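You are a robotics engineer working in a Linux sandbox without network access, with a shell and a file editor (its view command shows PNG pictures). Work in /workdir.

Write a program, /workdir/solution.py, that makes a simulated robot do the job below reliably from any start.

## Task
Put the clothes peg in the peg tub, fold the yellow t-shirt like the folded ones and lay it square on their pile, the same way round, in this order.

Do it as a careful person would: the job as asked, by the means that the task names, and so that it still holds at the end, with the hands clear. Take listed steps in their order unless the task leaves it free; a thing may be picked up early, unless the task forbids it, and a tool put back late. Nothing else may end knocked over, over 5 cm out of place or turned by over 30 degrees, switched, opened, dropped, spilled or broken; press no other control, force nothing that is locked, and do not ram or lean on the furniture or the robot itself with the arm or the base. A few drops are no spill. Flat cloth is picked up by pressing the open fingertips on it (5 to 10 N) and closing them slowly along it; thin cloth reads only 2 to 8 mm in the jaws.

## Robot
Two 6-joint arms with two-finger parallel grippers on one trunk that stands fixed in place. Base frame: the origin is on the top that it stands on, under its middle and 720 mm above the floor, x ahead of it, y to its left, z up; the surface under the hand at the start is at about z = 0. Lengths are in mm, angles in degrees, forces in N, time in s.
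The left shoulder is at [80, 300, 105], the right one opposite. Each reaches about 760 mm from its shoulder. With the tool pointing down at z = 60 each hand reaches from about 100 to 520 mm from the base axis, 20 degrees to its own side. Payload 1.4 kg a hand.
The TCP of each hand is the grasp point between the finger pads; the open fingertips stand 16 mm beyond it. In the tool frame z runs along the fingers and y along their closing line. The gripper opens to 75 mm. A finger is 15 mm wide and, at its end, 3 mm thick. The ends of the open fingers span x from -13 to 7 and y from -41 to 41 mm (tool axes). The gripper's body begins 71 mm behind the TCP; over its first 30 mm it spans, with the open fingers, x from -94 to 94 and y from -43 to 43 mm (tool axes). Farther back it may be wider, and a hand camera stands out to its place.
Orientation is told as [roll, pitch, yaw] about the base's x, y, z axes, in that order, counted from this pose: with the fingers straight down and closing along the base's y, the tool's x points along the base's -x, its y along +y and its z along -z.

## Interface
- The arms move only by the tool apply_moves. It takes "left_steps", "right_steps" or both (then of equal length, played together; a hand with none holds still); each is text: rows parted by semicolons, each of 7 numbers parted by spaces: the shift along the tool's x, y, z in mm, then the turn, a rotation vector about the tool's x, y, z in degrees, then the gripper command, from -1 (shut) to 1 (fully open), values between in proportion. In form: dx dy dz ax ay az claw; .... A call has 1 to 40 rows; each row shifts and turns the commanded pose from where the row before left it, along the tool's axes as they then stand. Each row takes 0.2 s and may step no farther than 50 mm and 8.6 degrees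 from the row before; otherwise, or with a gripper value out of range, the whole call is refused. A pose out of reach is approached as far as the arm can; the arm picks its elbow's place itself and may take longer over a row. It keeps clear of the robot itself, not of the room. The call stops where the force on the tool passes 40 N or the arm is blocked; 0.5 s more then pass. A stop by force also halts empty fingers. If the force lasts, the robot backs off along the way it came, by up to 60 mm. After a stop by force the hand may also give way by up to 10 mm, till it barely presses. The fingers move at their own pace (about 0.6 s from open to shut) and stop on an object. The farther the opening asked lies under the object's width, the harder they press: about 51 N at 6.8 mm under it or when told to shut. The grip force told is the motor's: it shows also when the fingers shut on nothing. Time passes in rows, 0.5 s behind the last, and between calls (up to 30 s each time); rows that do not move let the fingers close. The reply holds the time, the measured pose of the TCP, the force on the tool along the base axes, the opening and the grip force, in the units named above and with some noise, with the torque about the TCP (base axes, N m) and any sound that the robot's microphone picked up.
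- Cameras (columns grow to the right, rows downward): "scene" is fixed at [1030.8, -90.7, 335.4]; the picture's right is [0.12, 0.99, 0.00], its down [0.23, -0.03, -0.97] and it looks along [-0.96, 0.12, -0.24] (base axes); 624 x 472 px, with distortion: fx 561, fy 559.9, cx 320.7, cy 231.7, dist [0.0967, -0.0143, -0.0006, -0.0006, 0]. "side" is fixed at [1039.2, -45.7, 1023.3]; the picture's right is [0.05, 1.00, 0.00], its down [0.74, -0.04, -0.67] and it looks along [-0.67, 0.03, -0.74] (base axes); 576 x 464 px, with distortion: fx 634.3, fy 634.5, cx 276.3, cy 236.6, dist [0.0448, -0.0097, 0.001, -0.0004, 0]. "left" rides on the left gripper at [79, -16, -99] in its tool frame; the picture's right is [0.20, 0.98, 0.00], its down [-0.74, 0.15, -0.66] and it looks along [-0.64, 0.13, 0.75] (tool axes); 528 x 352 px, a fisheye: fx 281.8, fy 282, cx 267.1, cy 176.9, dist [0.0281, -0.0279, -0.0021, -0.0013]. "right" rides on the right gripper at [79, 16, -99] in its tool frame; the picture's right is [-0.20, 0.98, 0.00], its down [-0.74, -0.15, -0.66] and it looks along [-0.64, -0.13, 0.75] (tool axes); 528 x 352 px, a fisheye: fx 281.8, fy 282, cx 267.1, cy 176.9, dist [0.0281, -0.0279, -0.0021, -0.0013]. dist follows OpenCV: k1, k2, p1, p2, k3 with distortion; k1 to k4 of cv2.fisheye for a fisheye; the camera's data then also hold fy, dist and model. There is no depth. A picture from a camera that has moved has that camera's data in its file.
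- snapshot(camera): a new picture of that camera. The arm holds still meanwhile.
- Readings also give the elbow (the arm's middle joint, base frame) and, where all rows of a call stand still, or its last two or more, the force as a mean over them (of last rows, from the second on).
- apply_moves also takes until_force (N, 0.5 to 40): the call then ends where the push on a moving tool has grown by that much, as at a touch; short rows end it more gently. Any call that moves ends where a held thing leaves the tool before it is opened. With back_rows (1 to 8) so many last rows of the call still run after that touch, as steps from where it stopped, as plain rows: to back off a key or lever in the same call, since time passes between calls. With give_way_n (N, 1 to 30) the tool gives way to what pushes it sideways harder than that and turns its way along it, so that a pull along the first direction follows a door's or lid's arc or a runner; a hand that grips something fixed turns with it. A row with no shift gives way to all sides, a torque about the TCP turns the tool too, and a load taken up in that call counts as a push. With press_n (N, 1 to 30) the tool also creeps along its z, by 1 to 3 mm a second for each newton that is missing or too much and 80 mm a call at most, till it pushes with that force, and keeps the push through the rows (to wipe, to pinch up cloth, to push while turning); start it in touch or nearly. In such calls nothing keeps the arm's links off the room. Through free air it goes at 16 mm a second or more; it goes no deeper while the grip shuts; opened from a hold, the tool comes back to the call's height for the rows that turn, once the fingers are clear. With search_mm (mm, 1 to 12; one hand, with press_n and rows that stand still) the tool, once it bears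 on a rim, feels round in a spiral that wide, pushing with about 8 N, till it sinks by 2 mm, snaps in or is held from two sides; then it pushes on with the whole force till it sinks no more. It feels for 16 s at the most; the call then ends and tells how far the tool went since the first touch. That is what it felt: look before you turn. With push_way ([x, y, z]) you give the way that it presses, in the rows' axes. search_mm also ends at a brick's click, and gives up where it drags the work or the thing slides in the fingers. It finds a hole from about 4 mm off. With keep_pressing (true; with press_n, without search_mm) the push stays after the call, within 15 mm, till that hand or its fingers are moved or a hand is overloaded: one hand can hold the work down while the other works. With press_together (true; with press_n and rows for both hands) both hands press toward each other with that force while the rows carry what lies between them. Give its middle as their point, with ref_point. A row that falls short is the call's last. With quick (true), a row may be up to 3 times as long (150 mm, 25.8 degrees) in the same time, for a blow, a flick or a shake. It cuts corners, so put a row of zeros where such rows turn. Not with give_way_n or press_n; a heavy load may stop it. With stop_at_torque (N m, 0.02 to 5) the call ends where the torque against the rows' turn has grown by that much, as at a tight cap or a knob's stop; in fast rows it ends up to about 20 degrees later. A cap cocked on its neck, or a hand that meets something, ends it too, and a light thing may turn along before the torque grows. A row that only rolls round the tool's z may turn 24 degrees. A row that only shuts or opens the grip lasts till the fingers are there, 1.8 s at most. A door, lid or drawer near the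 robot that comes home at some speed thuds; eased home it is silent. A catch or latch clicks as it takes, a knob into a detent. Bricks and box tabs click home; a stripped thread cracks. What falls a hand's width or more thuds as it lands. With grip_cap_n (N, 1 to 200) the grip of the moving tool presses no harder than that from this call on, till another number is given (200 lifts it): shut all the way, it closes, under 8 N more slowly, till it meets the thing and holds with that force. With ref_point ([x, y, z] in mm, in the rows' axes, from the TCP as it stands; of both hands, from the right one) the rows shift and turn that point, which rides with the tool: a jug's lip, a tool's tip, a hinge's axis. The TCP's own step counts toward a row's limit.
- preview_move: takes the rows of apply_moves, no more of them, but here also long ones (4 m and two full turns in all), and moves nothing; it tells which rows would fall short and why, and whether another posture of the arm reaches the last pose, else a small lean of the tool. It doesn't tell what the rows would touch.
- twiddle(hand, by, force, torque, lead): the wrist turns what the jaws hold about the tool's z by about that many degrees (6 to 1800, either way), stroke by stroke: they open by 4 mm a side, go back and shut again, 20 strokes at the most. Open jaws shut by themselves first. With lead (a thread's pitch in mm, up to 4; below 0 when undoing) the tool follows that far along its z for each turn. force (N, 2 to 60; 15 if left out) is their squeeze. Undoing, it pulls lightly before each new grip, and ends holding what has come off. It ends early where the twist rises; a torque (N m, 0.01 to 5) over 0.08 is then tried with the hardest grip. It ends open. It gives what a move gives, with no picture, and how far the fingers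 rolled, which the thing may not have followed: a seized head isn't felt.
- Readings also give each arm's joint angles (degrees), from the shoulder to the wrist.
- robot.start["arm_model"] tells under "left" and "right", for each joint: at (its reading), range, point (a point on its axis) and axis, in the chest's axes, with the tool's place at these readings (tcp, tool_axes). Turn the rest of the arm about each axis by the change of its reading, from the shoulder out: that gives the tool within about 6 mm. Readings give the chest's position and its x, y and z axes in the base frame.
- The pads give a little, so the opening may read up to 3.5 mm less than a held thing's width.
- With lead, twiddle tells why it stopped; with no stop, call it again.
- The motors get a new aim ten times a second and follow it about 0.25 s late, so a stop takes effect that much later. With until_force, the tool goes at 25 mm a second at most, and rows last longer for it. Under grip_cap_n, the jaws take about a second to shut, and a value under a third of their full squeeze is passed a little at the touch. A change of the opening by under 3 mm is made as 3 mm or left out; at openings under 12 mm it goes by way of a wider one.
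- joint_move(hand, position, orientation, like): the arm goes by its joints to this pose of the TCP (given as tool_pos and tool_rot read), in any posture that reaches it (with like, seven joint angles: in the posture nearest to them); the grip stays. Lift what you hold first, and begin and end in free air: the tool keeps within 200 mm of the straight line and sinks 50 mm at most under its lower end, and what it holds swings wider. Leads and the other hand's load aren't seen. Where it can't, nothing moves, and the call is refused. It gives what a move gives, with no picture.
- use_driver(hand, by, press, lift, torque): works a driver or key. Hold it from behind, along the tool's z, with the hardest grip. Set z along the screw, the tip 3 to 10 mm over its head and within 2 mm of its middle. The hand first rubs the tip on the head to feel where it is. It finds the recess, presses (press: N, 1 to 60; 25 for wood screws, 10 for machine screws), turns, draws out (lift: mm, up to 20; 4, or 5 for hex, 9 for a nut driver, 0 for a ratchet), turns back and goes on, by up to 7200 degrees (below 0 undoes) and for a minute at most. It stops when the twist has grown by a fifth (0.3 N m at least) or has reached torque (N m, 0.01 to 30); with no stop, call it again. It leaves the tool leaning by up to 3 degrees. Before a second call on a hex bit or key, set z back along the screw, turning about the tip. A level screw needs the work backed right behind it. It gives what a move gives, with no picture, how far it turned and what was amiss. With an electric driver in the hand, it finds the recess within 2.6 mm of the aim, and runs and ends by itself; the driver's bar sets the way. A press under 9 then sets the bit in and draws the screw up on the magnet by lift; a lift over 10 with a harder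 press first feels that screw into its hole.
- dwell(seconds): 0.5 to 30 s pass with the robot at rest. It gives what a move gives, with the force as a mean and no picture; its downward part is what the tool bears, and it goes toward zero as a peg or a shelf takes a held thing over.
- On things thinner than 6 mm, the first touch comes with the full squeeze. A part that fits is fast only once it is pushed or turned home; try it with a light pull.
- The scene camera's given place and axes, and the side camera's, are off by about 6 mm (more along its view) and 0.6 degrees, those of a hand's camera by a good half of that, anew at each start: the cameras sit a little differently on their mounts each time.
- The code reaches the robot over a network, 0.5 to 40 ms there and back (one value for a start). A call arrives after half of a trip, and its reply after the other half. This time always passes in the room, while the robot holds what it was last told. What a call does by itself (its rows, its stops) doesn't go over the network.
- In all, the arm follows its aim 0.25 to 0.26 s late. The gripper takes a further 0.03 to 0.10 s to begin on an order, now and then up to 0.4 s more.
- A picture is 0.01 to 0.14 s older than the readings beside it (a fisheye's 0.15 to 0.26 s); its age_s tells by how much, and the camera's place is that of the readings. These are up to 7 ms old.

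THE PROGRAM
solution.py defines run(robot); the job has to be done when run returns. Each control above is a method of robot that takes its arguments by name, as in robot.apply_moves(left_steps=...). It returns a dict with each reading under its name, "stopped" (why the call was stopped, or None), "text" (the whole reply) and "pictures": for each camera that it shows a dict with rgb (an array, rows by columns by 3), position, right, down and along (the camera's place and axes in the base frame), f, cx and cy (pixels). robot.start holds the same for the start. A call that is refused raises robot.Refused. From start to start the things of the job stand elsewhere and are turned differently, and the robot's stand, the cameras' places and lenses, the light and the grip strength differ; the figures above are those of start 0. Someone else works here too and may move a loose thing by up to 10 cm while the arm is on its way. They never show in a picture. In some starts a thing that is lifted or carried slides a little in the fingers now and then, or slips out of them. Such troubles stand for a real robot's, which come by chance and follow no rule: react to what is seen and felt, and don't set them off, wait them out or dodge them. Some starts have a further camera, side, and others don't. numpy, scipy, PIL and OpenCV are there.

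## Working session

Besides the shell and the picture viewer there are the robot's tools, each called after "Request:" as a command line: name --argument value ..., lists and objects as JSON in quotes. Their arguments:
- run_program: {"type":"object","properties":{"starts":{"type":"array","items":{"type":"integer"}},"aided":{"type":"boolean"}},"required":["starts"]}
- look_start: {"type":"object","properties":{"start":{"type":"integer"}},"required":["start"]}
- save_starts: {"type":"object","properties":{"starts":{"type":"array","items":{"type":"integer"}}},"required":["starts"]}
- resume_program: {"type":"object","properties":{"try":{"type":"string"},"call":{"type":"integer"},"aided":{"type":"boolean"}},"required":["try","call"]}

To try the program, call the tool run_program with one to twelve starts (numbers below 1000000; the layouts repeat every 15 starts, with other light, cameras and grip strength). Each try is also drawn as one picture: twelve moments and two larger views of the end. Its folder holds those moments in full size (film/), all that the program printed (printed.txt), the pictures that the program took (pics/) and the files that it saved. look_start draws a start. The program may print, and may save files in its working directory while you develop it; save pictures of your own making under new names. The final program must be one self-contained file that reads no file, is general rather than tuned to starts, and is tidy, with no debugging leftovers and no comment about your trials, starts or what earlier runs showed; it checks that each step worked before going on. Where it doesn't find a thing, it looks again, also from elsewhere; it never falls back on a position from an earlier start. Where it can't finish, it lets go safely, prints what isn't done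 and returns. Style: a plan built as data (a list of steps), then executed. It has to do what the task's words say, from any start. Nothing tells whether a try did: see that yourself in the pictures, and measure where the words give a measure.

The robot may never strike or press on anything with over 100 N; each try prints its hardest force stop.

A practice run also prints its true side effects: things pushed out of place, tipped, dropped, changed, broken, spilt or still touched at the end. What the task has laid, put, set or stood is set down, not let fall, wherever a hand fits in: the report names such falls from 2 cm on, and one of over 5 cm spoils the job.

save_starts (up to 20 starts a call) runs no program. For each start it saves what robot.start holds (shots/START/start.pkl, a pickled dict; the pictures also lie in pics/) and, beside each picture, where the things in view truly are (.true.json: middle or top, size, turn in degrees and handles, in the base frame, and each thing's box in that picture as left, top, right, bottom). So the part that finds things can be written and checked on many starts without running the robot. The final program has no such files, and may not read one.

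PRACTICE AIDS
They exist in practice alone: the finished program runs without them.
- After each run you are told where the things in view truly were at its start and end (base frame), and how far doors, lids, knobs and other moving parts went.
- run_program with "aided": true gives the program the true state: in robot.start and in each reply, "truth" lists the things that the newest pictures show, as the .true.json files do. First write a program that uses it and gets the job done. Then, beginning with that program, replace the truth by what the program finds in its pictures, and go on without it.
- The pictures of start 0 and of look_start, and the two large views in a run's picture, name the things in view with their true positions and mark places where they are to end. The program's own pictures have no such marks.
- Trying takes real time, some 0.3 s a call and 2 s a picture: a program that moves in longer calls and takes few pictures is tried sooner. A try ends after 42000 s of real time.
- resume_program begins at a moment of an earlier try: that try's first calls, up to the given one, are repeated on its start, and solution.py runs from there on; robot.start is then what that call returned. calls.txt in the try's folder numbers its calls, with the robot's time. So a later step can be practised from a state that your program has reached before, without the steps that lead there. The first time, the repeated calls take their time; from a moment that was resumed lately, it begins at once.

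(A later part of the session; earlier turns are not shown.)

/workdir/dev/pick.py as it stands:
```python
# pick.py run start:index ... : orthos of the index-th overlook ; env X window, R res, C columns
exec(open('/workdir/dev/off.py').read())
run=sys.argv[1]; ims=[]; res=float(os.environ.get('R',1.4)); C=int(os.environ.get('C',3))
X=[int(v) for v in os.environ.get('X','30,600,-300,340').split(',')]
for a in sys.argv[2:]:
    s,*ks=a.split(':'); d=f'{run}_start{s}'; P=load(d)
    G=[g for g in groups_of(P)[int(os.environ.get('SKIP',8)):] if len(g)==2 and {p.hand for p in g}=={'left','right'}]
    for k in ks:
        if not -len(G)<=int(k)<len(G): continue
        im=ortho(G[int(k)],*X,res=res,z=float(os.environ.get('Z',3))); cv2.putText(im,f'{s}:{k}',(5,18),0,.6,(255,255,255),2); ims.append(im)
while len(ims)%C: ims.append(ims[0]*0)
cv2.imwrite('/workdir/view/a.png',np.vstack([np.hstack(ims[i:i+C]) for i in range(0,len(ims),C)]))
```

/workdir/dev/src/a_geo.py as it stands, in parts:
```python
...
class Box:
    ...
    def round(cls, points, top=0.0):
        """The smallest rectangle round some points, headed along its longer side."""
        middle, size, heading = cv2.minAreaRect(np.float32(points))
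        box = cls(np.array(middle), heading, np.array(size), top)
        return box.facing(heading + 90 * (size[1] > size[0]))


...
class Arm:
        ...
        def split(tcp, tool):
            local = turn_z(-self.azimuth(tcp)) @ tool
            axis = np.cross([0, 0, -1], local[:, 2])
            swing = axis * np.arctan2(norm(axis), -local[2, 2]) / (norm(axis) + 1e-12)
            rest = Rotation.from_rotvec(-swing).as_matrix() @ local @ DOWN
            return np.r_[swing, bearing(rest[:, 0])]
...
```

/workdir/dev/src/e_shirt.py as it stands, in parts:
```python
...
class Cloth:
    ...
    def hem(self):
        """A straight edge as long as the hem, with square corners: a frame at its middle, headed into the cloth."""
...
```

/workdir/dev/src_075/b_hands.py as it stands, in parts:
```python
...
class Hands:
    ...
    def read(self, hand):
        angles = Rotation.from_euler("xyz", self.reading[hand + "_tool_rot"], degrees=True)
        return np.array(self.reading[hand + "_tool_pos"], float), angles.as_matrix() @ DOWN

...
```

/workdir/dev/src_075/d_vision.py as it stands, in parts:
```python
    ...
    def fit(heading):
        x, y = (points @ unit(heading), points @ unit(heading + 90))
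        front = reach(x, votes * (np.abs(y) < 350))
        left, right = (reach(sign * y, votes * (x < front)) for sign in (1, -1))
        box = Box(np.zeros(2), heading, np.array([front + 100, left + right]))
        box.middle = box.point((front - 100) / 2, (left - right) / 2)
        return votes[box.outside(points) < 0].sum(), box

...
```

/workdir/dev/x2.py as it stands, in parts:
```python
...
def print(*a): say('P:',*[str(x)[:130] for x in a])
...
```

View /workdir/view/a.png

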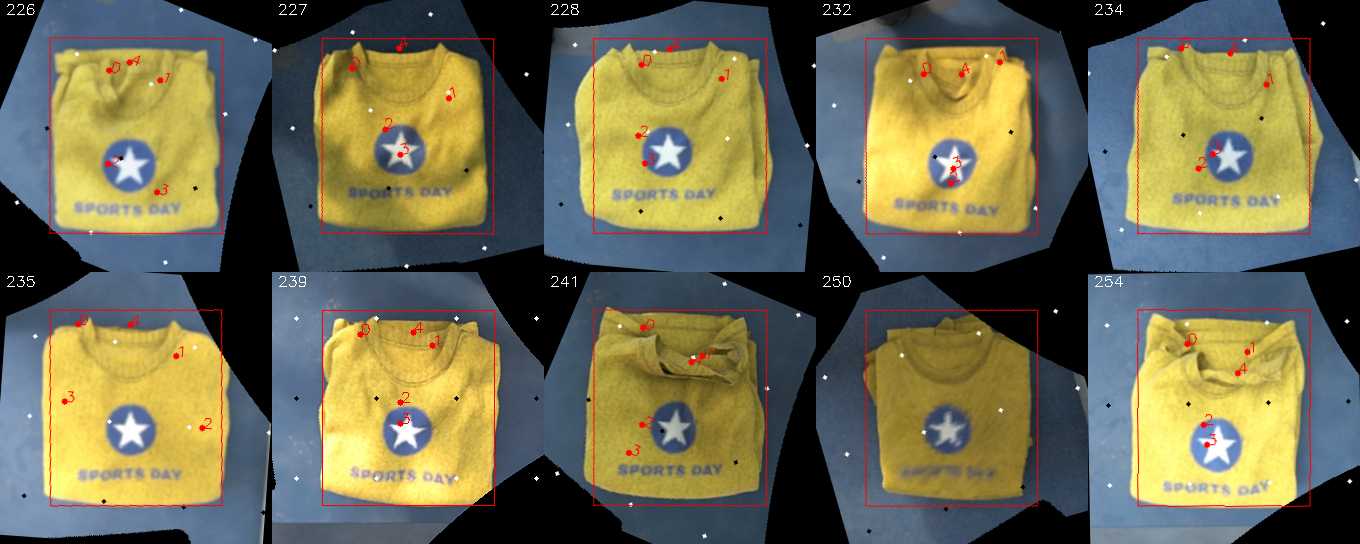

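```bash
cd /workdir; python3 dev/sum2.py 077 226 232 239 241 254 | cut -c1-1700
```

```text
226 L1 0:- s537 d338 1:Efh s310 n(-5.4,452,1.6) #fold 
     6:pack [219,216] out [-15,18] badge [33,-7] under 206 own [[-103,-83],[-89,44],[-3,-43],[-2,-10]] top 44.0 <something sticks out of the folded t-shirt> 7:-f s394 s573 d312 8:E (S7s35) s465 d326 9:Eh s324 n(9.9,474,5.2) #fold 
     14:pack [229,207] out [-14,9] badge [32,-4] under 236 own [[-90,-34],[-76,30],[21,-29],[49,45]] top 52.0 
     ONPILE rim [-117,-110] [116,103] out 3 rect [-1,-4] 3 [226,200] badge [30,-11] was [32,-4] |true neck [-91,-8] top 101.0 slab [-7,-2] 2
     scene [[-110,89],[-103,-104],[110,-99],[104,100]] neck [-92,-8] top 100.0 [ 4828
232 L7 0:- s522 d364 1:Eh s337 n(-3.4,470,4.8) #fold 
     6:pack [236,206] out [-28,3] badge [36,3] under 236 own [[-79,-31],[-92,52],[12,-44],[5,-20]] top 61.0 
     ONPILE rim [-117,-110] [120,108] out 6 rect [2,-2] 0 [229,205] badge [32,1] was [35,3] |true neck [-77,12] top 102.0 slab [0,0] 1
     scene [[-115,-87],[104,-110],[111,100],[-115,67]] neck [-76,12] top 102.0 [ 2567
239 L14 0:- s557 d340 1:Eh s316 n(3.7,394,1.2) 2:H s501 d350 3:Eh s294 n(-4.3,417,1.5) 4:H s516 d342 5:Eh s307 n(-6.6,418,1.4) 6:H s524 d356 7:Eh s293 n(0.2,401,1.3) 8:H s488 d364 9:Eh s302 n(1.3,417,1.1) 10:H s446 s568 d292 11:E (S12s48) <something is in the way of the left hand.> 12:E (S10s48) <something is in the way of the left hand.> 13:E (S10s48) s563 d252 14:E (s15S45) s489 d324 15:Eh s330 n(-0.5,465,4.6) #fold 
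     20:pack [236,219] out [-20,6] badge [37,0] under 232 own [[-86,-55],[-82,29],[-10,1],[-6,-1]] top 51.0 
     ONPILE rim [-115,-111] [123,117] out 12 rect [4,3] -2 [227,216] badge [28,-1] was [37,1] |true neck [-95,8] top 103.0 slab [1,1] 1
     scene [[-110,-94],[102,-109],[117,105],[-108,87]] neck [-94,7] top 103.0 [3 5660
241 L1 0:- s524 d316 1:Eh s302 n(-5.6,436,1.7) 2:H s472 d382 3:Eh s302 n(-2.4,432,1.5) 4:H s427 s565 d298 5:E (S7s47) s468 d358 6:Eh s328 n(-0.1,468,4.9) #fold 
     11:pack [224,219] out [-23,6] badge [30,1] under 236 own [[-96,-37],[-72,38],[17,-40],[53,-38]] top 69.0 
     ONPILE rim [-122,-121] [116,104] out 11 rect [-2,-11] 1 [228,214] badge [26,-11] was [30,1] |true neck [-57,14] top 133.0 slab [-1,-2] 2
     scene [[-113,81],[-127,-93],[95,-120],[108,100]] neck [-57,13] top 133.0 [2 4253
254 L14 0:- s540 d410 1:Efh s338 n(-3.8,391,1.7) 2:H s573 d410 3:Eh s324 n(-5.5,470,3.4) #fold 
     8:pack [242,201] out [-12,4] badge [49,6] under 236 own [[-83,-28],[-73,44],[31,-12],[23,19]] top 52.0 <the folded t-shirt's front doesn't lie squ> 9:-f <the right hand holds no cloth.> 10:-f s522 d294 11:Efh s411 s429 s590 d234 12:Ef (s26H10) <something is in the way of the left hand.> 13:Ef (s25S16) s454 s506 d410 14:Efh s338 n(-7.9,466,3.3) 15:Hf s520 d410 17:Eh s329 n(-1.1,465,4.3) #fold 
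     22:pack [234,207] out [-13,7] badge [39,4] under 236 own [[-77,-38],[-73,38],[0,-18],[33,-21]] top 66.0 
     ONPILE rim [-116,-115] [126,101] out 11 rect [7,-7] -2 [233,205] badge [48,-7] was [39,3] |true neck [-43,18] top 123.0 slab [0,1] 2
     scene [[-117,-90],[113,-115],[117,95],[-110,88]] neck [-43,17] top 123.0 [3 6622
```

```bash
cd /workdir; for s in 226 232 239 241 254 235; do echo "--- $s"; grep -n -A14 "== fold_in_half" runs/077_start$s/log.txt | tail -15 | grep -v "^[0-9]*-\[.*\] nip" | cut -c1-330; done; cat dev/gripstat.py
```

```text
--- 226
231:== fold_in_half
232-[255 3914s 340+1.3] overlook |l [353,191,332] h98 t61 lv-31 F[2,1,0] op74.9 |r [347,-194,331] h-96 t62 lv35 F[2,-1,1] op74.9 T [[77,-33,8],[94,24,14],[378,-38,18],[408,47,10],[509,-18,-17]]
233-neck -1.9deg 459 sd15.7 0 fr-2.1 w [-109,99] foot -6
238-[262 4060s 348+1.9] fold_in_half |l [556,52,38]e[-2,-1,-2] h-42 t38 lv2 F[-11,4,-2] op3.1 |r [556,-89,42]e[-2,2,2] h37 t38 lv-2 F[-3,-1,0] op2.6
239-[263 4126s 351+2.9] fold_in_half |l [239,66,24]e[1,1,0] h-148 t36 lv31 F[3,-1,3] op3.1 |r [229,-79,26]e[3,-1,2] h144 t36 lv-31 F[1,0,1] op2.4
240-[264 4227s 357+6.8] fold_in_half |l [281,122,150]e[1,-2,0] h-112 t18 lv15 F[3,-1,3] op22.1 |r [264,-139,150]e[0,0,0] h108 t18 lv-15 F[-2,-6,-4] op22.6
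241-== check_pack
242-[265 4238s 359+1.7] find_pack |r [277,-475,384] h-39 t58 lv-1 F[0,2,-8] op22.6
243-[266 4239s 360+1.4] view |l [272,-65,290] h-182 t36 lv18 F[1,-2,2] op0.0 T [[181,-36,13],[198,27,12],[292,-36,15],[323,37,10],[194,2,6]]
244-pack [272,-6] -3 [229,207] out [-14,9] badge [32,-4] under 236 own [[-90,-34],[-76,30],[21,-29],[49,45]] top 52.0
245-== bring_pile
--- 232
122:== fold_in_half
123-[147 1668s 194+1.5] overlook |l [335,191,333] h94 t62 lv-39 F[0,0,1] op74.8 |r [341,-195,331] h-99 t61 lv32 F[-1,-2,1] op75.0 T [[87,-34,8],[80,45,27],[388,-69,20],[401,-51,13],[509,-24,-17]]
124-neck -3.7deg 466 sd5.9 0 fr-3.2 w [-101,104] foot -7
129-[154 1777s 202+2.2] fold_in_half |l [559,50,40]e[-3,-1,0] h-43 t38 lv1 F[-3,0,-2] op3.1 |r [563,-108,40]e[-3,1,0] h36 t38 lv-2 F[-3,0,-1] op3.7
130-[155 1838s 205+3.0] fold_in_half |l [238,73,26]e[2,3,2] h-149 t36 lv31 F[7,-2,2] op2.9 |r [217,-88,25]e[1,1,1] h143 t36 lv-31 F[-1,0,2] op3.7
131-[156 1867s 207+2.1] fold_in_half |l [281,128,149]e[1,1,-1] h-113 t18 lv15 F[-3,4,-5] op22.0 |r [253,-150,147]e[1,1,-3] h107 t18 lv-15 F[-2,-3,-4] op21.8
132-== check_pack
133-[157 1868s 209+1.8] find_pack |r [273,-482,378] h-42 t58 lv3 F[0,1,-4] op21.8
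134-[158 1869s 210+1.3] view |l [253,-84,298] h-187 t38 lv20 F[-2,3,-4] op0.0 T [[188,-41,6],[178,43,28],[279,-56,21],[272,-32,22],[194,11,11]]
135-pack [268,-12] -2 [236,206] out [-28,3] badge [36,3] under 236 own [[-79,-31],[-92,52],[12,-44],[5,-20]] top 61.0
136-== bring_pile
--- 239
364:== fold_in_half
365-[381 5031s 510+1.4] overlook |l [329,190,343] h98 t62 lv-38 F[-1,0,1] op75.0 |r [341,-187,335] h-96 t61 lv34 F[0,-2,1] op74.4 T [[84,-43,18],[94,34,14],[431,-8,5],[423,-6,18],[505,-4,-24]]
366-neck -1.5deg 460 sd5.3 0 fr0.5 w [-112,104] foot -2
371-[388 5082s 517+1.8] fold_in_half |l [555,89,39]e[-2,0,-1] h-39 t37 lv1 F[-5,2,-1] op3.1 |r [555,-89,39]e[-4,-2,-1] h40 t37 lv-2 F[-6,-2,0] op3.7
372-[389 5125s 520+3.0] fold_in_half |l [236,88,25]e[4,1,1] h-146 t36 lv31 F[2,2,4] op2.8 |r [234,-90,26]e[1,-2,2] h146 t36 lv-31 F[2,2,2] op3.4
373-[390 5212s 527+7.1] fold_in_half |l [274,149,150]e[3,1,0] h-109 t18 lv15 F[-1,0,-2] op21.7 |r [270,-149,150]e[-4,-2,0] h111 t18 lv-14 F[-2,-4,-5] op22.3
374-== check_pack
375-[391 5214s 529+1.7] find_pack |r [275,-472,375] h-38 t57 lv-1 F[0,0,-6] op22.3
376-[392 5215s 530+1.4] view |l [248,-78,305] h-183 t41 lv24 F[-1,7,-8] op0.0 T [[183,-59,20],[183,25,11],[256,1,22],[260,-1,22],[176,5,6]]
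377-pack [266,0] 3 [236,219] out [-20,6] badge [37,0] under 232 own [[-86,-55],[-82,29],[-10,1],[-6,-1]] top 51.0
378-== bring_pile
--- 241
208:== fold_in_half
209-[230 3210s 304+1.4] overlook |l [351,189,327] h98 t61 lv-31 F[1,1,1] op75.0 |r [344,-192,334] h-97 t61 lv35 F[0,-2,2] op74.6 T [[76,-40,6],[99,30,9],[420,-33,15],[420,-21,20],[504,-6,-25]]
210-neck -3.1deg 459 sd7.4 0 fr-2.8 w [-95,109] foot -5
215-[237 3315s 312+1.6] fold_in_half |l [552,61,39]e[-2,2,-1] h-42 t38 lv2 F[-11,3,-1] op2.9 |r [553,-100,41]e[-3,2,1] h37 t38 lv-2 F[7,3,1] op2.8
216-[238 3403s 316+3.2] fold_in_half |l [246,71,24]e[2,2,0] h-149 t36 lv31 F[-1,-2,-3] op3.0 |r [227,-89,23]e[0,2,-1] h143 t36 lv-31 F[0,0,1] op2.4
217-[239 3548s 322+6.7] fold_in_half |l [287,130,149]e[0,3,-1] h-113 t18 lv15 F[-2,4,-5] op22.0 |r [264,-154,147]e[0,-2,-3] h107 t18 lv-15 F[-2,-3,-5] op22.4
218-== check_pack
219-[240 3555s 324+1.8] find_pack |r [274,-474,380] h-39 t59 lv-0 F[1,2,-6] op22.4
220-[241 3556s 325+1.3] view |l [270,-71,284] h-182 t36 lv18 F[1,-6,7] op0.0 T [[177,-31,6],[206,42,11],[290,-41,5],[326,-41,5],[255,13,39]]
221-pack [275,0] -4 [224,219] out [-23,6] badge [30,1] under 236 own [[-96,-37],[-72,38],[17,-40],[53,-38]] top 69.0
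222-== bring_pile
--- 254
412:== fold_in_half
413-[435 6031s 578+1.5] overlook |l [338,191,341] h97 t62 lv-38 F[0,0,0] op74.8 |r [349,-189,329] h-96 t61 lv33 F[-1,1,-1] op74.9 T [[89,-43,8],[98,33,11],[428,-53,5],[407,-38,14],[509,-15,-21]]
414-neck -4.6deg 461 sd5.9 0 fr-2.1 w [-112,101] foot -8
419-[442 6143s 586+2.0] fold_in_half |l [557,63,39]e[-1,1,-1] h-41 t38 lv2 F[-1,0,0] op3.3 |r [555,-111,41]e[-1,-1,1] h38 t38 lv-2 F[-3,0,1] op2.1
420-[443 6191s 589+3.0] fold_in_half |l [241,78,26]e[2,-1,2] h-148 t36 lv32 F[4,0,2] op3.2 |r [232,-94,25]e[4,-2,1] h144 t36 lv-31 F[1,-3,-1] op2.0
421-[444 6254s 596+6.8] fold_in_half |l [281,139,148]e[1,2,-2] h-112 t18 lv15 F[-4,3,-6] op22.2 |r [268,-155,149]e[2,-1,-1] h108 t18 lv-15 F[-2,-2,-4] op22.0
422-== check_pack
423-[445 6261s 598+1.7] find_pack |r [285,-477,374] h-38 t56 lv-1 F[1,0,-4] op22.0
424-[446 6262s 599+1.4] view |l [249,-85,312] h-183 t40 lv24 F[0,2,-3] op0.0 T [[193,-39,9],[200,37,13],[271,-22,23],[304,-26,27],[259,23,43]]
425-pack [271,-4] -2 [234,207] out [-13,7] badge [39,4] under 236 own [[-77,-38],[-73,38],[0,-18],[33,-21]] top 66.0
426-== bring_pile
--- 235
126:== fold_in_half
127-[153 1965s 191+2.0] overlook |l [347,194,330] h97 t62 lv-34 F[0,-2,1] op74.9 |r [342,-195,332] h-99 t60 lv33 F[2,-1,2] op74.9 T [[26,-46,14],[63,57,12],[357,-56,29],[324,-125,10],[436,-58,2]]
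128-neck -8.6deg 474 sd2.8 1 fr-6.9 w [-112,122] foot 51
133-[160 2106s 199+2.5] fold_in_half |l [588,11,41]e[0,-1,1] h-48 t38 lv2 F[-12,5,-2] op2.6 |r [569,-172,39]e[-2,-1,-1] h31 t38 lv-1 F[-10,-2,-1] op3.4
134-[161 2175s 203+3.9] fold_in_half |l [221,64,24]e[3,0,0] h-155 t36 lv31 F[1,2,2] op2.4 |r [181,-113,25]e[2,1,1] h138 t36 lv-32 F[4,0,3] op2.9
135-[162 2202s 205+2.1] fold_in_half |l [266,117,150]e[0,-1,0] h-119 t18 lv14 F[-1,4,-4] op21.6 |r [209,-179,148]e[0,1,-2] h102 t18 lv-15 F[-1,-4,-6] op22.1
136-== check_pack
137-[163 2204s 207+1.8] find_pack |r [258,-482,400] h-45 t62 lv3 F[1,1,1] op22.1
138-[164 2205s 208+1.3] view |l [258,-101,296] h-184 t37 lv20 F[-1,1,-2] op0.0 T [[161,-81,4],[202,33,7],[308,31,9],[250,-123,30],[172,-19,6]]
139-pack [274,-40] -11 [227,225] out [-22,14] badge [32,-7] under 233 own [[-103,-62],[-84,58],[21,76],[-8,-86]] top 42.0
140-== bring_pile
import sys,re,glob,ast,numpy as np
for d in sorted(sum([glob.glob(f'/workdir/runs/{r}') for r in sys.argv[1:]],[])):
    s=d.split('/')[-1]; L=open(d+'/log.txt').read().split('\n'); out=[]
    for i,l in enumerate(L):
        if l.startswith('fit'): out.append('| '+l.split()[1][0])
        if l.startswith('span') and ' T ' in L[i-1]:
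            st=L[i-1]; T=np.array(ast.literal_eval(st.split(' T ')[1])); h=[np.array(ast.literal_eval(x)) for x in re.findall(r'\|[lr] (\[.*?\])e',st)]; op=re.findall(r'op(\S+)',st)[-2:]
            out.append('('+' '.join(f"{'hHsSn'[np.linalg.norm(T-x,axis=1).argmin()]}{int(np.linalg.norm(T-x,axis=1).min())}/{o}" for x,o in zip(h,op))+f' {l[5:]})')
    print(s,' '.join(out))
```

```bash
cd /workdir; cat dev/off.py; cat dev/prefold.py; cat dev/x0.py | head -70
```

```text
import glob,pickle,sys,os
exec(''.join(open(f).read() for f in sorted(glob.glob('/workdir/dev/src/*.py'))))
def load(run):
    d=pickle.load(open(f'/workdir/runs/{run}/rec.pkl','rb')); pics=[]
    for s in d['pics']:
        p=Picture.__new__(Picture); p.__dict__=s; pics.append(p)
    return pics
def ortho(pics,x0=40,x1=640,y0=-340,y1=340,z=3,res=1.0,marks=True,each=False):
    X,Y=np.meshgrid(np.arange(x0,x1,res),np.arange(y0,y1,res),indexing='ij'); P=np.dstack([X,Y,np.full(X.shape,z)])
    out=np.zeros((*X.shape,3),np.uint8); best=np.full(X.shape,1e9)
    for p in pics:
        px=np.float32(p.project(P)); s=cv2.remap(np.float32(p.free),px,None,cv2.INTER_LINEAR)>.99
        d=np.linalg.norm(P-p.position,axis=-1); d=d*d/(p.position[2]-z); s&=d<best; best[s]=d[s]
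        out[s]=cv2.remap(p.rgb,px,None,cv2.INTER_CUBIC)[s]
    im=out[...,::-1].copy(); c=lambda q:(int((q[1]-y0)/res),int((q[0]-x0)/res))
    for x in range(0,701,100):
        for y in range(-700,801,100): cv2.circle(im,c((x,y)),2,(255,255,255) if x!=300 and y else (0,0,0),-1)
    t=getattr(pics[-1],'truth',{}).get('yellow t-shirt')
    if t and marks:
        for i,q in enumerate(t['own_corners']+[t['neck']]): cv2.circle(im,c(q),3,(0,0,255),-1); cv2.putText(im,str(i),c(q),0,.5,(0,0,255))
    return im
def groups_of(p):
    G=[]
    for q in p:
        if G and q.call==G[-1][-1].call+1: G[-1].append(q)
        else: G.append([q])
    return G
def boxes(run): return {k:Box(**v) for k,v in pickle.load(open(f'/workdir/runs/{run}/rec.pkl','rb'))['boxes'].items()}
I=lambda v:np.round(v).astype(int).tolist()
def draw(im,pts,x0,y0,res,col,closed=True): cv2.polylines(im,[np.int32(np.c_[(pts[:,1]-y0)/res,(pts[:,0]-x0)/res])],closed,col,1)
def arms_of(run):
    st=pickle.load(open(sorted(glob.glob(f'/workdir/runs/{run}/state_*'))[0],'rb')); A={h:Arm(st['start']['arm_model'][h],np.array(st['start']['chest position'])) for h in HANDS}
    for h in HANDS: A[h].errors=st['errors'][h]
    return A
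# prefold.py RUN : the last overlook before each half fold
exec(open('/workdir/dev/off.py').read())
import glob,re
ims=[]
for d in sorted(glob.glob(f'/workdir/runs/{sys.argv[1]}_start*')):
    L=open(d+'/log.txt').read().split('\n'); P=load(os.path.basename(d))
    for i,l in enumerate(L):
        if l.startswith('== fold_in_half'):
            call=int(re.match(r'\[(\d+)',L[i+1])[1]); g=[p for p in P if 0<p.call-call<3]
            im=ortho(g,20,580,-215,175,res=2,z=7); cv2.putText(im,d[-3:],(5,18),0,.6,(255,255,255),2); ims.append(im)
while len(ims)%7: ims.append(ims[0]*0)
cv2.imwrite('/workdir/view/a.png',np.vstack([np.hstack(ims[i:i+7]) for i in range(0,len(ims),7)]))
_inv=Arm.inverse
def probe(job):
    H=job.hands
    home=lambda op:{h:[way((200,s*160),110,-s*135,opening=op)] for h,s in SIDE.items()}
    job.go(**{h:[H.shifted(h,[0,0,100])] for h in HANDS},**FAST)
    def ok(ws,claw):
        st={}
        for h,w in ws.items():
            p0,R0=H.command[h]; tcp=w.tip-w.tool@TIP
            row=np.r_[R0.T@(tcp-p0),np.degrees(rotation_vector(R0.T@w.tool)),claw]
            st[h+'_steps']=' '.join(f'{v:.2f}' for v in row)
        t=H.robot.preview_move(**st)['text']
        return 'O' if 'other arm' in t else '#' if 'meet' in t else '-' if 'short' in t and 'no row' not in t.lower() else '.'
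    def W(h,x,y,hd,z=12):
        s=SIDE[h]; return Way(at_height((x,s*y),z),tool_axes(-s*hd))
    for op,claw in (10,-1),(40,0):
        job.go(**home(op),**FAST)
        for hs in ['right'],HANDS:
            for x,y in (72,160),(72,180),(95,185):
                say(op,hs,x,y,''.join(ok({h:W(h,x,y,hd) for h in hs},claw) for hd in range(90,196,15)))
    for x,y,hd in (90,160,150),(70,160,150),(70,170,150),(70,180,160),(60,150,170),(90,185,160):
        H.move(home(10),**FAST)
        n=16; st={}
        for h in HANDS:
            w=W(h,x,y,hd,16); p0,R0=H.command[h]; rv=rotation_vector(R0.T@w.tool); d=(w.tip-w.tool@TIP-p0)/n
            st[h+'_steps']='; '.join(' '.join(f'{v:.3f}' for v in [*(R0@Rotation.from_rotvec(rv*k/n).as_matrix()).T@d,*np.degrees(rv/n),-1]) for k in range(n))
        H.reading=H.robot.apply_moves(**st)
        for h in HANDS: H.take_stock(h,False,False,False)
        say('real',x,y,hd,H.reading['stopped'],I(H.tip('left')),I(H.tip('right')),I(H.joints('left')),H.reading['text'][:200] if 'reach' in H.reading['text'] else '')
```

```bash
cd /workdir; python3 dev/prefold.py 077; python3 dev/gripstat.py '077_start239' '077_start241' '077_start254' '077_start226' '077_start232' '075_start196' '075_start202' '075_start209' '075_start217'; grep -h "^hang" runs/077_start2{39,41,54,26,32}/log.txt | tr '\n' ';'
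```

```text
075_start196 | N (s2/2.3 S8/2.3 540) | e (H15/2.3 h6/2.0 342) | N (H58/2.9 h185/1.4 350) (H68/2.9 S45/2.3 461) | e (H12/2.9 h156/2.0 290) | h (s21/2.0 S9/2.9 549) | e (H18/2.3 h9/2.3 323) | N (s31/2.3 S169/1.7 429) (s31/2.3 h138/2.6 437) | e (H20/2.3 h6/1.7 306) | h (s31/4.9 S13/3.8 438) (s23/3.2 h13/2.0 571) | e (s114/4.6 S11/3.5 405) (s5/2.9 H11/3.5 410) | e (s20/2.3 h5/2.3 583) | e (s31/4.6 S12/2.6 489) | e (s16/2.9 h15/2.3 593) | e (s16/2.0 S8/2.3 504) | e
075_start202 | N (s18/4.2 S7/3.2 547) | e (H9/2.5 h1/2.2 323)
075_start209 | N (s13/2.2 S11/2.1 554) | e (H16/2.6 h6/2.4 319) | N | N (s14/4.6 h44/6.4 316) (s14/4.5 h20/1.9 494) | e (s76/2.2 S23/3.8 471) | e (H21/2.7 h11/1.9 327) | N | N | N (s56/2.6 S183/1.9 384) (s58/2.4 h24/1.8 586) | e (s15/3.5 S25/2.1 471) (s11/3.5 S26/1.9 489) | e (H15/2.6 h14/1.9 333) | h (s11/3.0 S22/2.9 455) (s12/2.9 h23/2.4 572) | e (s15/2.7 S24/1.6 514) | e (H15/2.6 h15/1.9 340) | N
075_start217 | N (H74/2.5 S7/3.1 514) | e | e (H107/2.8 S19/3.1 486) | e (H9/5.6 h7/2.2 285) (s18/2.5 h7/1.7 372) | e (H17/2.0 h23/2.5 342) (H14/1.7 h37/2.2 343) | h (s17/2.5 S25/2.5 465) | e (H17/2.8 h49/2.5 297) | N (s35/2.8 S171/4.5 426) (s34/2.5 h17/3.6 531) | e (s71/1.7 S11/2.2 490) | e (H5/3.9 h15/2.2 333) | h (s25/5.0 S17/2.5 494) | e (H22/2.2 h4/2.8 312)
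077_start226 | N (s4/2.4 S14/2.9 537) | e (H33/2.4 h68/2.4 310) | N (s5/4.3 S169/1.7 394) (s5/4.3 h14/2.4 573) | e (s37/5.5 S23/2.4 465) | e (H15/2.6 h19/2.2 324)
077_start232 | N (s11/4.0 S6/2.2 522) | e (H4/2.4 h2/2.2 337)
077_start239 | N (s11/2.2 S19/3.1 557) | e (H78/2.2 h45/2.2 316) | h (s5/2.5 S27/3.1 501) | e (H65/2.5 h55/2.5 294) | h (s23/2.5 S23/4.7 516) | e (H46/2.2 h45/2.5 307) | h (s15/2.2 S28/2.2 524) | e (H41/2.5 h35/2.8 293) | h (s16/2.8 S28/2.2 488) | e (H52/2.8 h56/2.2 302) | h (s21/3.4 S27/4.7 446) (s24/3.4 h13/2.2 568) | e | e | e (H21/2.5 S22/2.2 563) | e (s25/2.5 S41/2.8 489) | e (H11/2.5 h4/2.8 330)
077_start241 | N (s7/2.3 S8/2.3 524) | e (H35/2.5 h55/2.2 302) | h (s16/2.9 S23/4.5 472) | e (H39/2.3 h48/2.3 302) | h (s26/4.8 S29/3.5 427) (s26/3.1 h19/1.8 565) | e (s41/5.4 S18/3.0 468) | e (H13/2.8 h22/1.9 328)
077_start254 | N (s8/2.2 S14/3.1 540) | e (H58/2.5 h74/2.0 338) | h (s7/3.4 S11/2.0 573) | e (H4/2.5 h13/2.5 324) | N | N (n46/3.7 h37/3.7 522) | e (s21/2.2 H9/2.3 411) (s18/2.2 H10/2.4 429) (S17/2.4 H11/2.3 590) | e | e (S64/2.3 s61/4.2 454) (S19/2.2 s58/2.8 506) | e (h25/2.8 H13/2.0 338) | h (s12/3.2 S17/2.0 520) | e (H3/2.9 h4/2.2 329)
hang 340 true 336 box 227;hang 350 true 372 box 273;hang 342 true 368 box 259;hang 356 true 371 box 273;hang 364 true 369 box 274;hang 292 true 301 box 185;hang 252 true 245 box 182;hang 324 true 340 box 251;hang 316 true 312 box 205;hang 382 true 390 box 315;hang 298 true 306 box 195;hang 358 true 362 box 283;hang 410 true 337 box 232;hang 410 true 358 box 249;hang 294 true 235 box 154;hang 234 true 294 box 189;hang 410 true 321 box 217;hang 410 true 366 box 266;hang 338 true 331 box 226;hang 312 true 320 box 229;hang 326 true 351 box 263;hang 364 true 320 box 207;
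```

View /workdir/view/a.png

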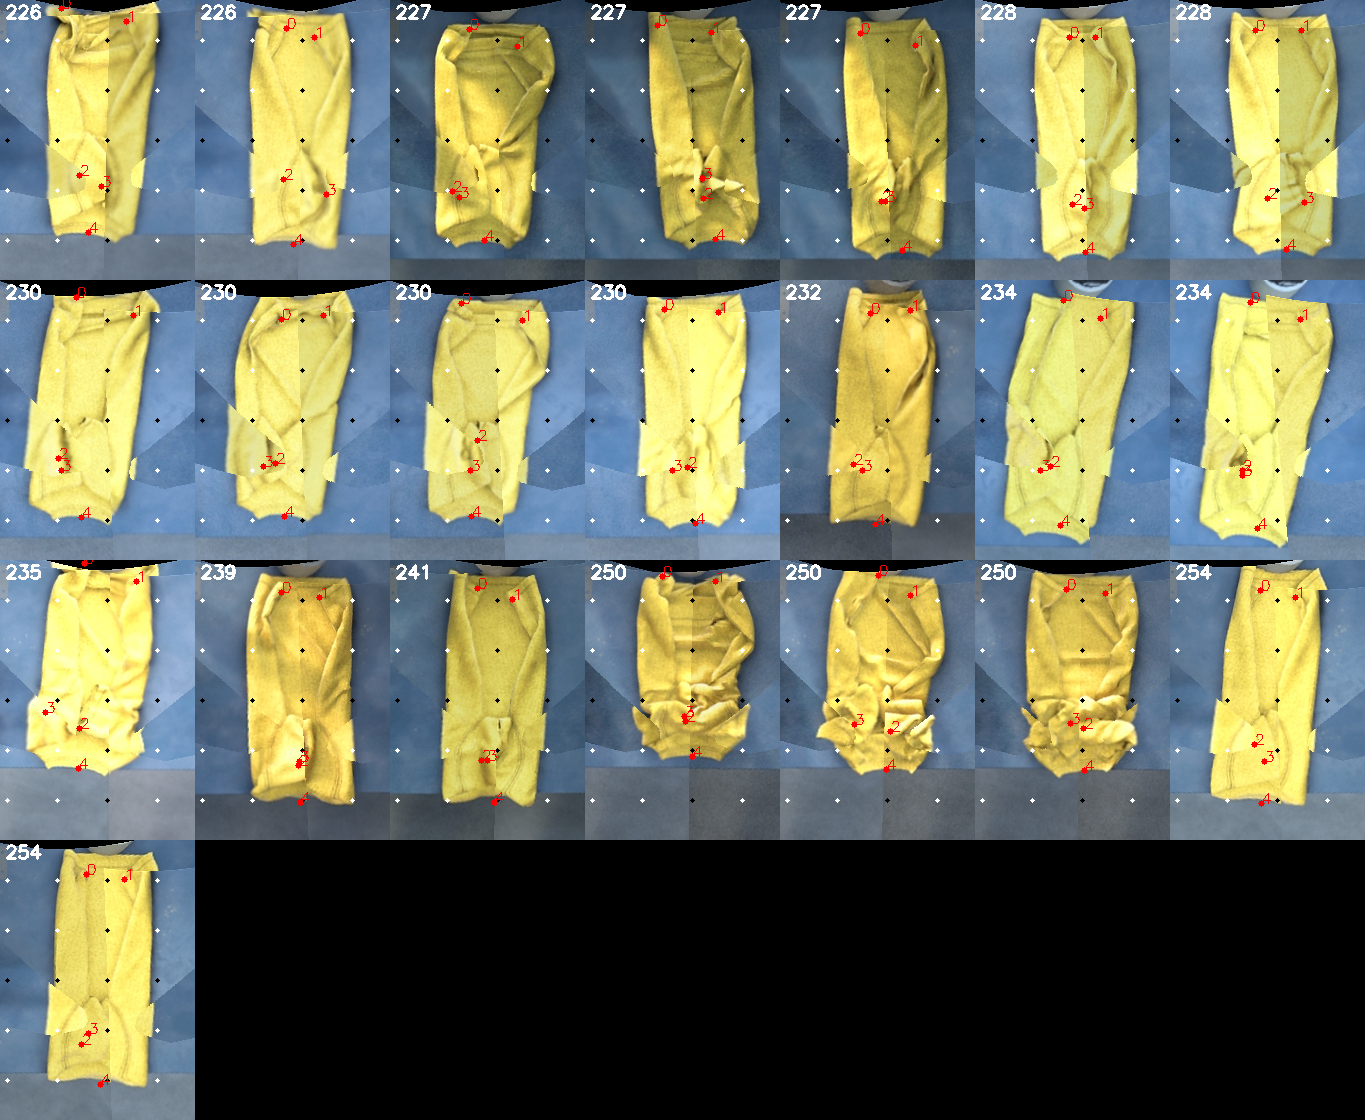

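```bash
cd /workdir; R=2.4 C=5 X=0,580,-330,330 python3 dev/pick.py 077 239:1:3:5:7:9 241:1:3 254:1:3 226:1 226:9 232:1 239:15 241:6 254:17; grep -h "^fit" runs/077_start239/log.txt | head -12
```

```text
fit None face 1 hem None
fit ends face 1 hem ('[493,-35]', -180, 354)
fit hem face 1 hem None
fit ends face 1 hem ('[499,-41]', -179, 350)
fit hem face 1 hem None
fit ends face 1 hem ('[494,-40]', 179, 360)
fit hem face 1 hem None
fit ends face 1 hem ('[496,-38]', -179, 344)
fit hem face 1 hem None
fit ends face 1 hem ('[496,-25]', -179, 346)
fit hem face 1 hem None
fit ends face 1 hem None
```

View /workdir/view/a.png

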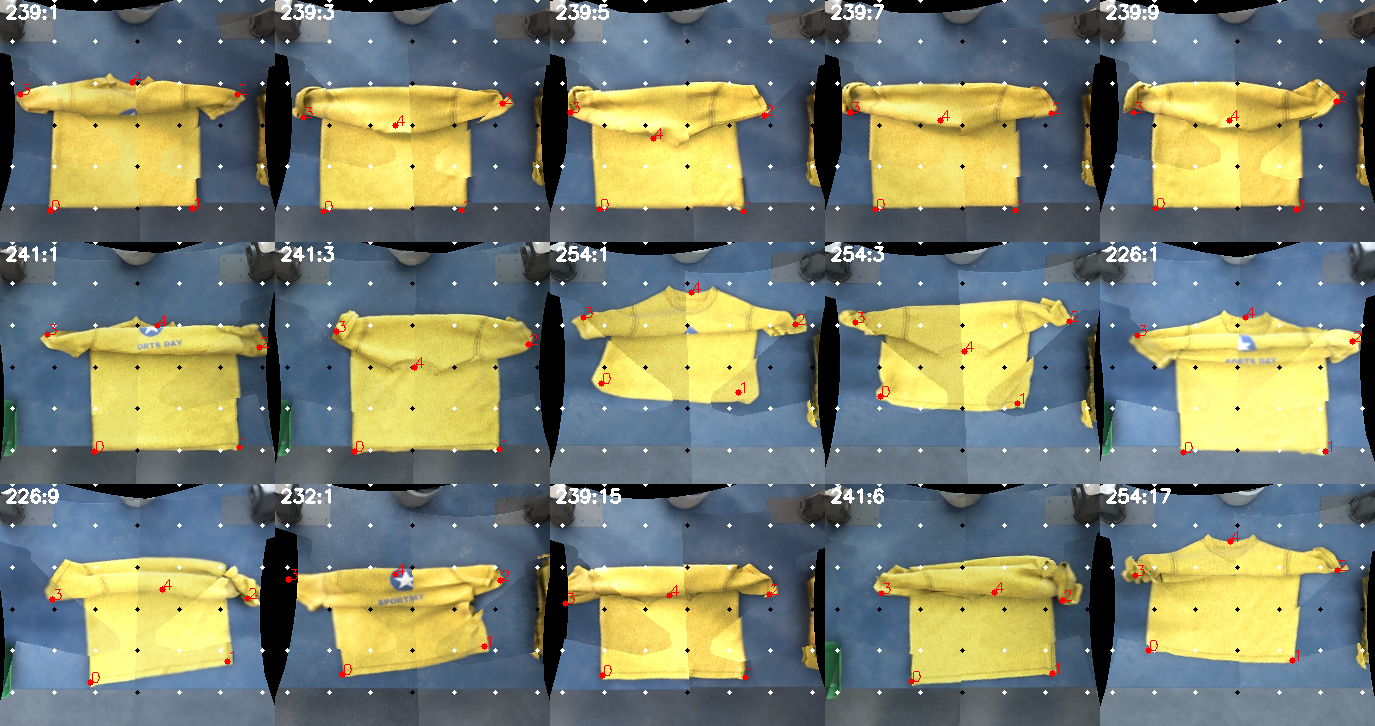

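```bash
cd /workdir; cat > dev/landstat.py <<'E'
import sys,re,glob,ast,numpy as np
from scipy.optimize import brentq
for d in sorted(sum([glob.glob(f'/workdir/runs/{r}') for r in sys.argv[1:]],[])):
    s=int(d.split('start')[1]); L=open(d+'/log.txt').read().split('\n'); edge={1:490,7:490,14:490,10:440}.get(s%15,540)
    for i,l in enumerate(L):
        if not l.startswith('hang'): continue
        hang,true=int(l.split()[1]),int(l.split()[3])
        rest=L[i+1:i+12]; dr=[x for x in rest if '] draw_on' in x]; ov=[x for x in rest if '] overlook' in x]; fit=[x for x in rest if x.startswith('fit')]
        if not(dr and ov and fit) or 'hem None' in fit[0]: continue
        h=np.array([ast.literal_eval(x) for x in re.findall(r'\|[lr] (\[.*?\])e',dr[-1])]); T=np.array(ast.literal_eval(ov[0].split(' T ')[1]))
        x=h[:,0].mean(); far=edge-55; z=max(x+hang-far-0,14); hem=(T[:2,0]+np.maximum(-T[:2,2],0)*.8)
        print(s,'edge',edge,'hang',hang,true,'hands',round(x),'z',round(z),'hem',hem.round(),'z',T[:2,2],'beyond far',round(hem.mean()-far),'short',round(x+true-hem.mean()))
E
python3 dev/landstat.py '077_*'
```

```text
226 edge 490 hang 338 331 hands 248 z 150 hem [531. 505.] z [-32  -2] beyond far 83 short 61
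226 edge 490 hang 326 351 hands 244 z 135 hem [477. 427.] z [2 8] beyond far 17 short 143
227 edge 540 hang 346 315 hands 248 z 108 hem [527. 489.] z [ 2 13] beyond far 23 short 54
227 edge 540 hang 362 329 hands 246 z 122 hem [491. 528.] z [2 4] beyond far 24 short 65
227 edge 540 hang 372 341 hands 247 z 134 hem [502. 466.] z [8 2] beyond far -1 short 104
228 edge 540 hang 354 350 hands 246 z 116 hem [471. 506.] z [2 2] beyond far 4 short 108
228 edge 540 hang 372 370 hands 244 z 130 hem [521. 521.] z [2 8] beyond far 36 short 92
230 edge 540 hang 328 315 hands 244 z 88 hem [542. 485.] z [2 7] beyond far 28 short 46
230 edge 540 hang 358 360 hands 246 z 118 hem [516. 532.] z [4 2] beyond far 39 short 82
230 edge 540 hang 346 344 hands 246 z 108 hem [506. 503.] z [ 2 12] beyond far 20 short 86
232 edge 490 hang 364 320 hands 240 z 170 hem [457. 391.] z [2 5] beyond far -11 short 136
234 edge 540 hang 366 360 hands 245 z 126 hem [479. 522.] z [7 2] beyond far 16 short 104
234 edge 540 hang 360 363 hands 248 z 123 hem [499. 522.] z [6 6] beyond far 26 short 100
235 edge 440 hang 344 326 hands 212 z 172 hem [472. 406.] z [-20   5] beyond far 54 short 100
237 edge 540 hang 328 315 hands 246 z 89 hem [540. 488.] z [ 2 11] beyond far 29 short 47
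239 edge 490 hang 340 336 hands 248 z 152 hem [540. 545.] z [-42 -56] beyond far 107 short 41
239 edge 490 hang 350 372 hands 248 z 162 hem [539. 538.] z [-40 -42] beyond far 103 short 81
239 edge 490 hang 342 368 hands 248 z 155 hem [539. 514.] z [-46  -7] beyond far 91 short 90
239 edge 490 hang 356 371 hands 245 z 166 hem [529. 530.] z [-34 -31] beyond far 94 short 86
239 edge 490 hang 364 369 hands 241 z 170 hem [527. 528.] z [-32 -33] beyond far 92 short 82
239 edge 490 hang 324 340 hands 246 z 136 hem [459. 464.] z [10 10] beyond far 26 short 125
241 edge 490 hang 316 312 hands 248 z 128 hem [516. 494.] z [-17   8] beyond far 70 short 55
241 edge 490 hang 382 390 hands 222 z 168 hem [509. 498.] z [-7  6] beyond far 68 short 108
241 edge 490 hang 358 362 hands 244 z 168 hem [474. 454.] z [2 7] beyond far 29 short 142
250 edge 440 hang 348 344 hands 206 z 170 hem [469. 465.] z [-18 -11] beyond far 82 short 83
250 edge 440 hang 306 298 hands 248 z 170 hem [253. 241.] z [2 1] beyond far -138 short 300
250 edge 440 hang 360 350 hands 198 z 172 hem [447. 389.] z [12  6] beyond far 33 short 130
250 edge 440 hang 352 343 hands 204 z 170 hem [433. 425.] z [10 10] beyond far 44 short 118
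254 edge 490 hang 410 337 hands 194 z 169 hem [339. 362.] z [2 2] beyond far -84 short 180
254 edge 490 hang 410 358 hands 194 z 168 hem [370. 388.] z [3 3] beyond far -56 short 172
254 edge 490 hang 294 235 hands 247 z 106 hem [267. 366.] z [7 6] beyond far -118 short 166
254 edge 490 hang 410 321 hands 194 z 169 hem [360. 327.] z [ 4 12] beyond far -92 short 172
254 edge 490 hang 410 366 hands 194 z 168 hem [400. 424.] z [2 3] beyond far -23 short 148
```

```bash
cd /workdir; ls runs/077_start254/hang* runs/077_start232/hang*; python3 - <<'E'
import cv2,glob,numpy as np
f=sorted(glob.glob('/workdir/runs/077_start254/hang*'))[:3]+sorted(glob.glob('/workdir/runs/077_start232/hang*'))[:1]
ims=[cv2.resize(cv2.imread(x),(624,472)) for x in f]
cv2.imwrite('/workdir/view/a.png',np.vstack([np.hstack(ims[:2]),np.hstack(ims[2:])]))
E
sed -n 1,200p dev/src/d_vision.py | sed -n 1,75p
```

```text
runs/077_start232/hang_101.jpg
runs/077_start254/hang_101.jpg
runs/077_start254/hang_142.jpg
runs/077_start254/hang_251.jpg
runs/077_start254/hang_291.jpg
runs/077_start254/hang_334.jpg
runs/077_start254/hang_389.jpg


# ---------------------------------------------------------------- seeing the table

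CELL = 2.0
CORNER = np.array([-80.0, -760.0])
GRID = np.stack(np.meshgrid(np.arange(370), np.arange(830), indexing="ij"), -1) * CELL + CORNER
PEG_HEIGHT, TUB_HEIGHT = 17.0, 50.0


def to_cells(xy):
    return (np.asarray(xy) - CORNER) / CELL


def sample(grid_values, xy):
    cells = np.moveaxis(to_cells(xy), -1, 0)
    return ndimage.map_coordinates(np.float32(grid_values), cells.reshape(2, -1), order=1, mode="nearest").reshape(cells.shape[1:])


def channels(rgb):
    return np.moveaxis(cv2.GaussianBlur(np.float32(rgb), (0, 0), 0.7), -1, 0)


def yellowness(rgb):
    red, green, blue = channels(rgb)
    return (np.minimum(red, green) - blue) / (np.maximum(red, green) + blue + 20)


def redness(rgb):
    red, green, blue = channels(rgb)
    return (red - green - np.maximum(green - blue, 0)) / (red + green + 20)


def greenness(rgb):
    red, green, blue = channels(rgb)
    return (green - np.maximum(red, blue)) / (green + np.maximum(red, blue) + 20)


def blueness(rgb):
    red, _, blue = channels(rgb)
    return (blue - red) / (blue + red + 20)


def table_coloured(rgb):
    return (blueness(rgb) > 0.14) & (greenness(rgb) < 0.02)


YELLOW, RED, GREEN = (yellowness, 0.13), (redness, 0.04), (greenness, 0.07)


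def from_above(picture, values, z=0.0, steepest=0.5, grid=GRID):
    """A picture's values laid on a level, and where that level is in view."""
    points = np.dstack([grid, np.broadcast_to(z, grid.shape[:2])])
    pixels = np.float32(picture.project(points))
    seen = cv2.remap(np.float32(picture.free), pixels, None, cv2.INTER_LINEAR) > 0.99
    seen &= picture.position[2] - z > steepest * np.linalg.norm(points - picture.position, axis=-1)
    return cv2.remap(np.float32(values), pixels, None, cv2.INTER_LINEAR), seen


def filled(corners):
    cells = np.int32(np.round(8 * to_cells(corners)[:, ::-1]))
    return cv2.fillPoly(np.zeros(GRID.shape[:2], np.uint8), [cells], 1, shift=3) > 0


def hidden_by(box, eye):
    """The part of the table that a box covers, as seen from a place."""
    foot = box.corners(8)
    corners = np.r_[foot, eye[:2] + (foot - eye[:2]) * eye[2] / max(eye[2] - box.top, 20)]
    return filled(cv2.convexHull(np.float32(corners))[:, 0])


def coloured(pictures, colour, z, beside=None):
    """Where a colour lies on a level: some picture shows it and none the bare table. Also where the table is bare."""
    measure, limit = colour
    shown, bare = np.zeros((2, *GRID.shape[:2]), bool)
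```

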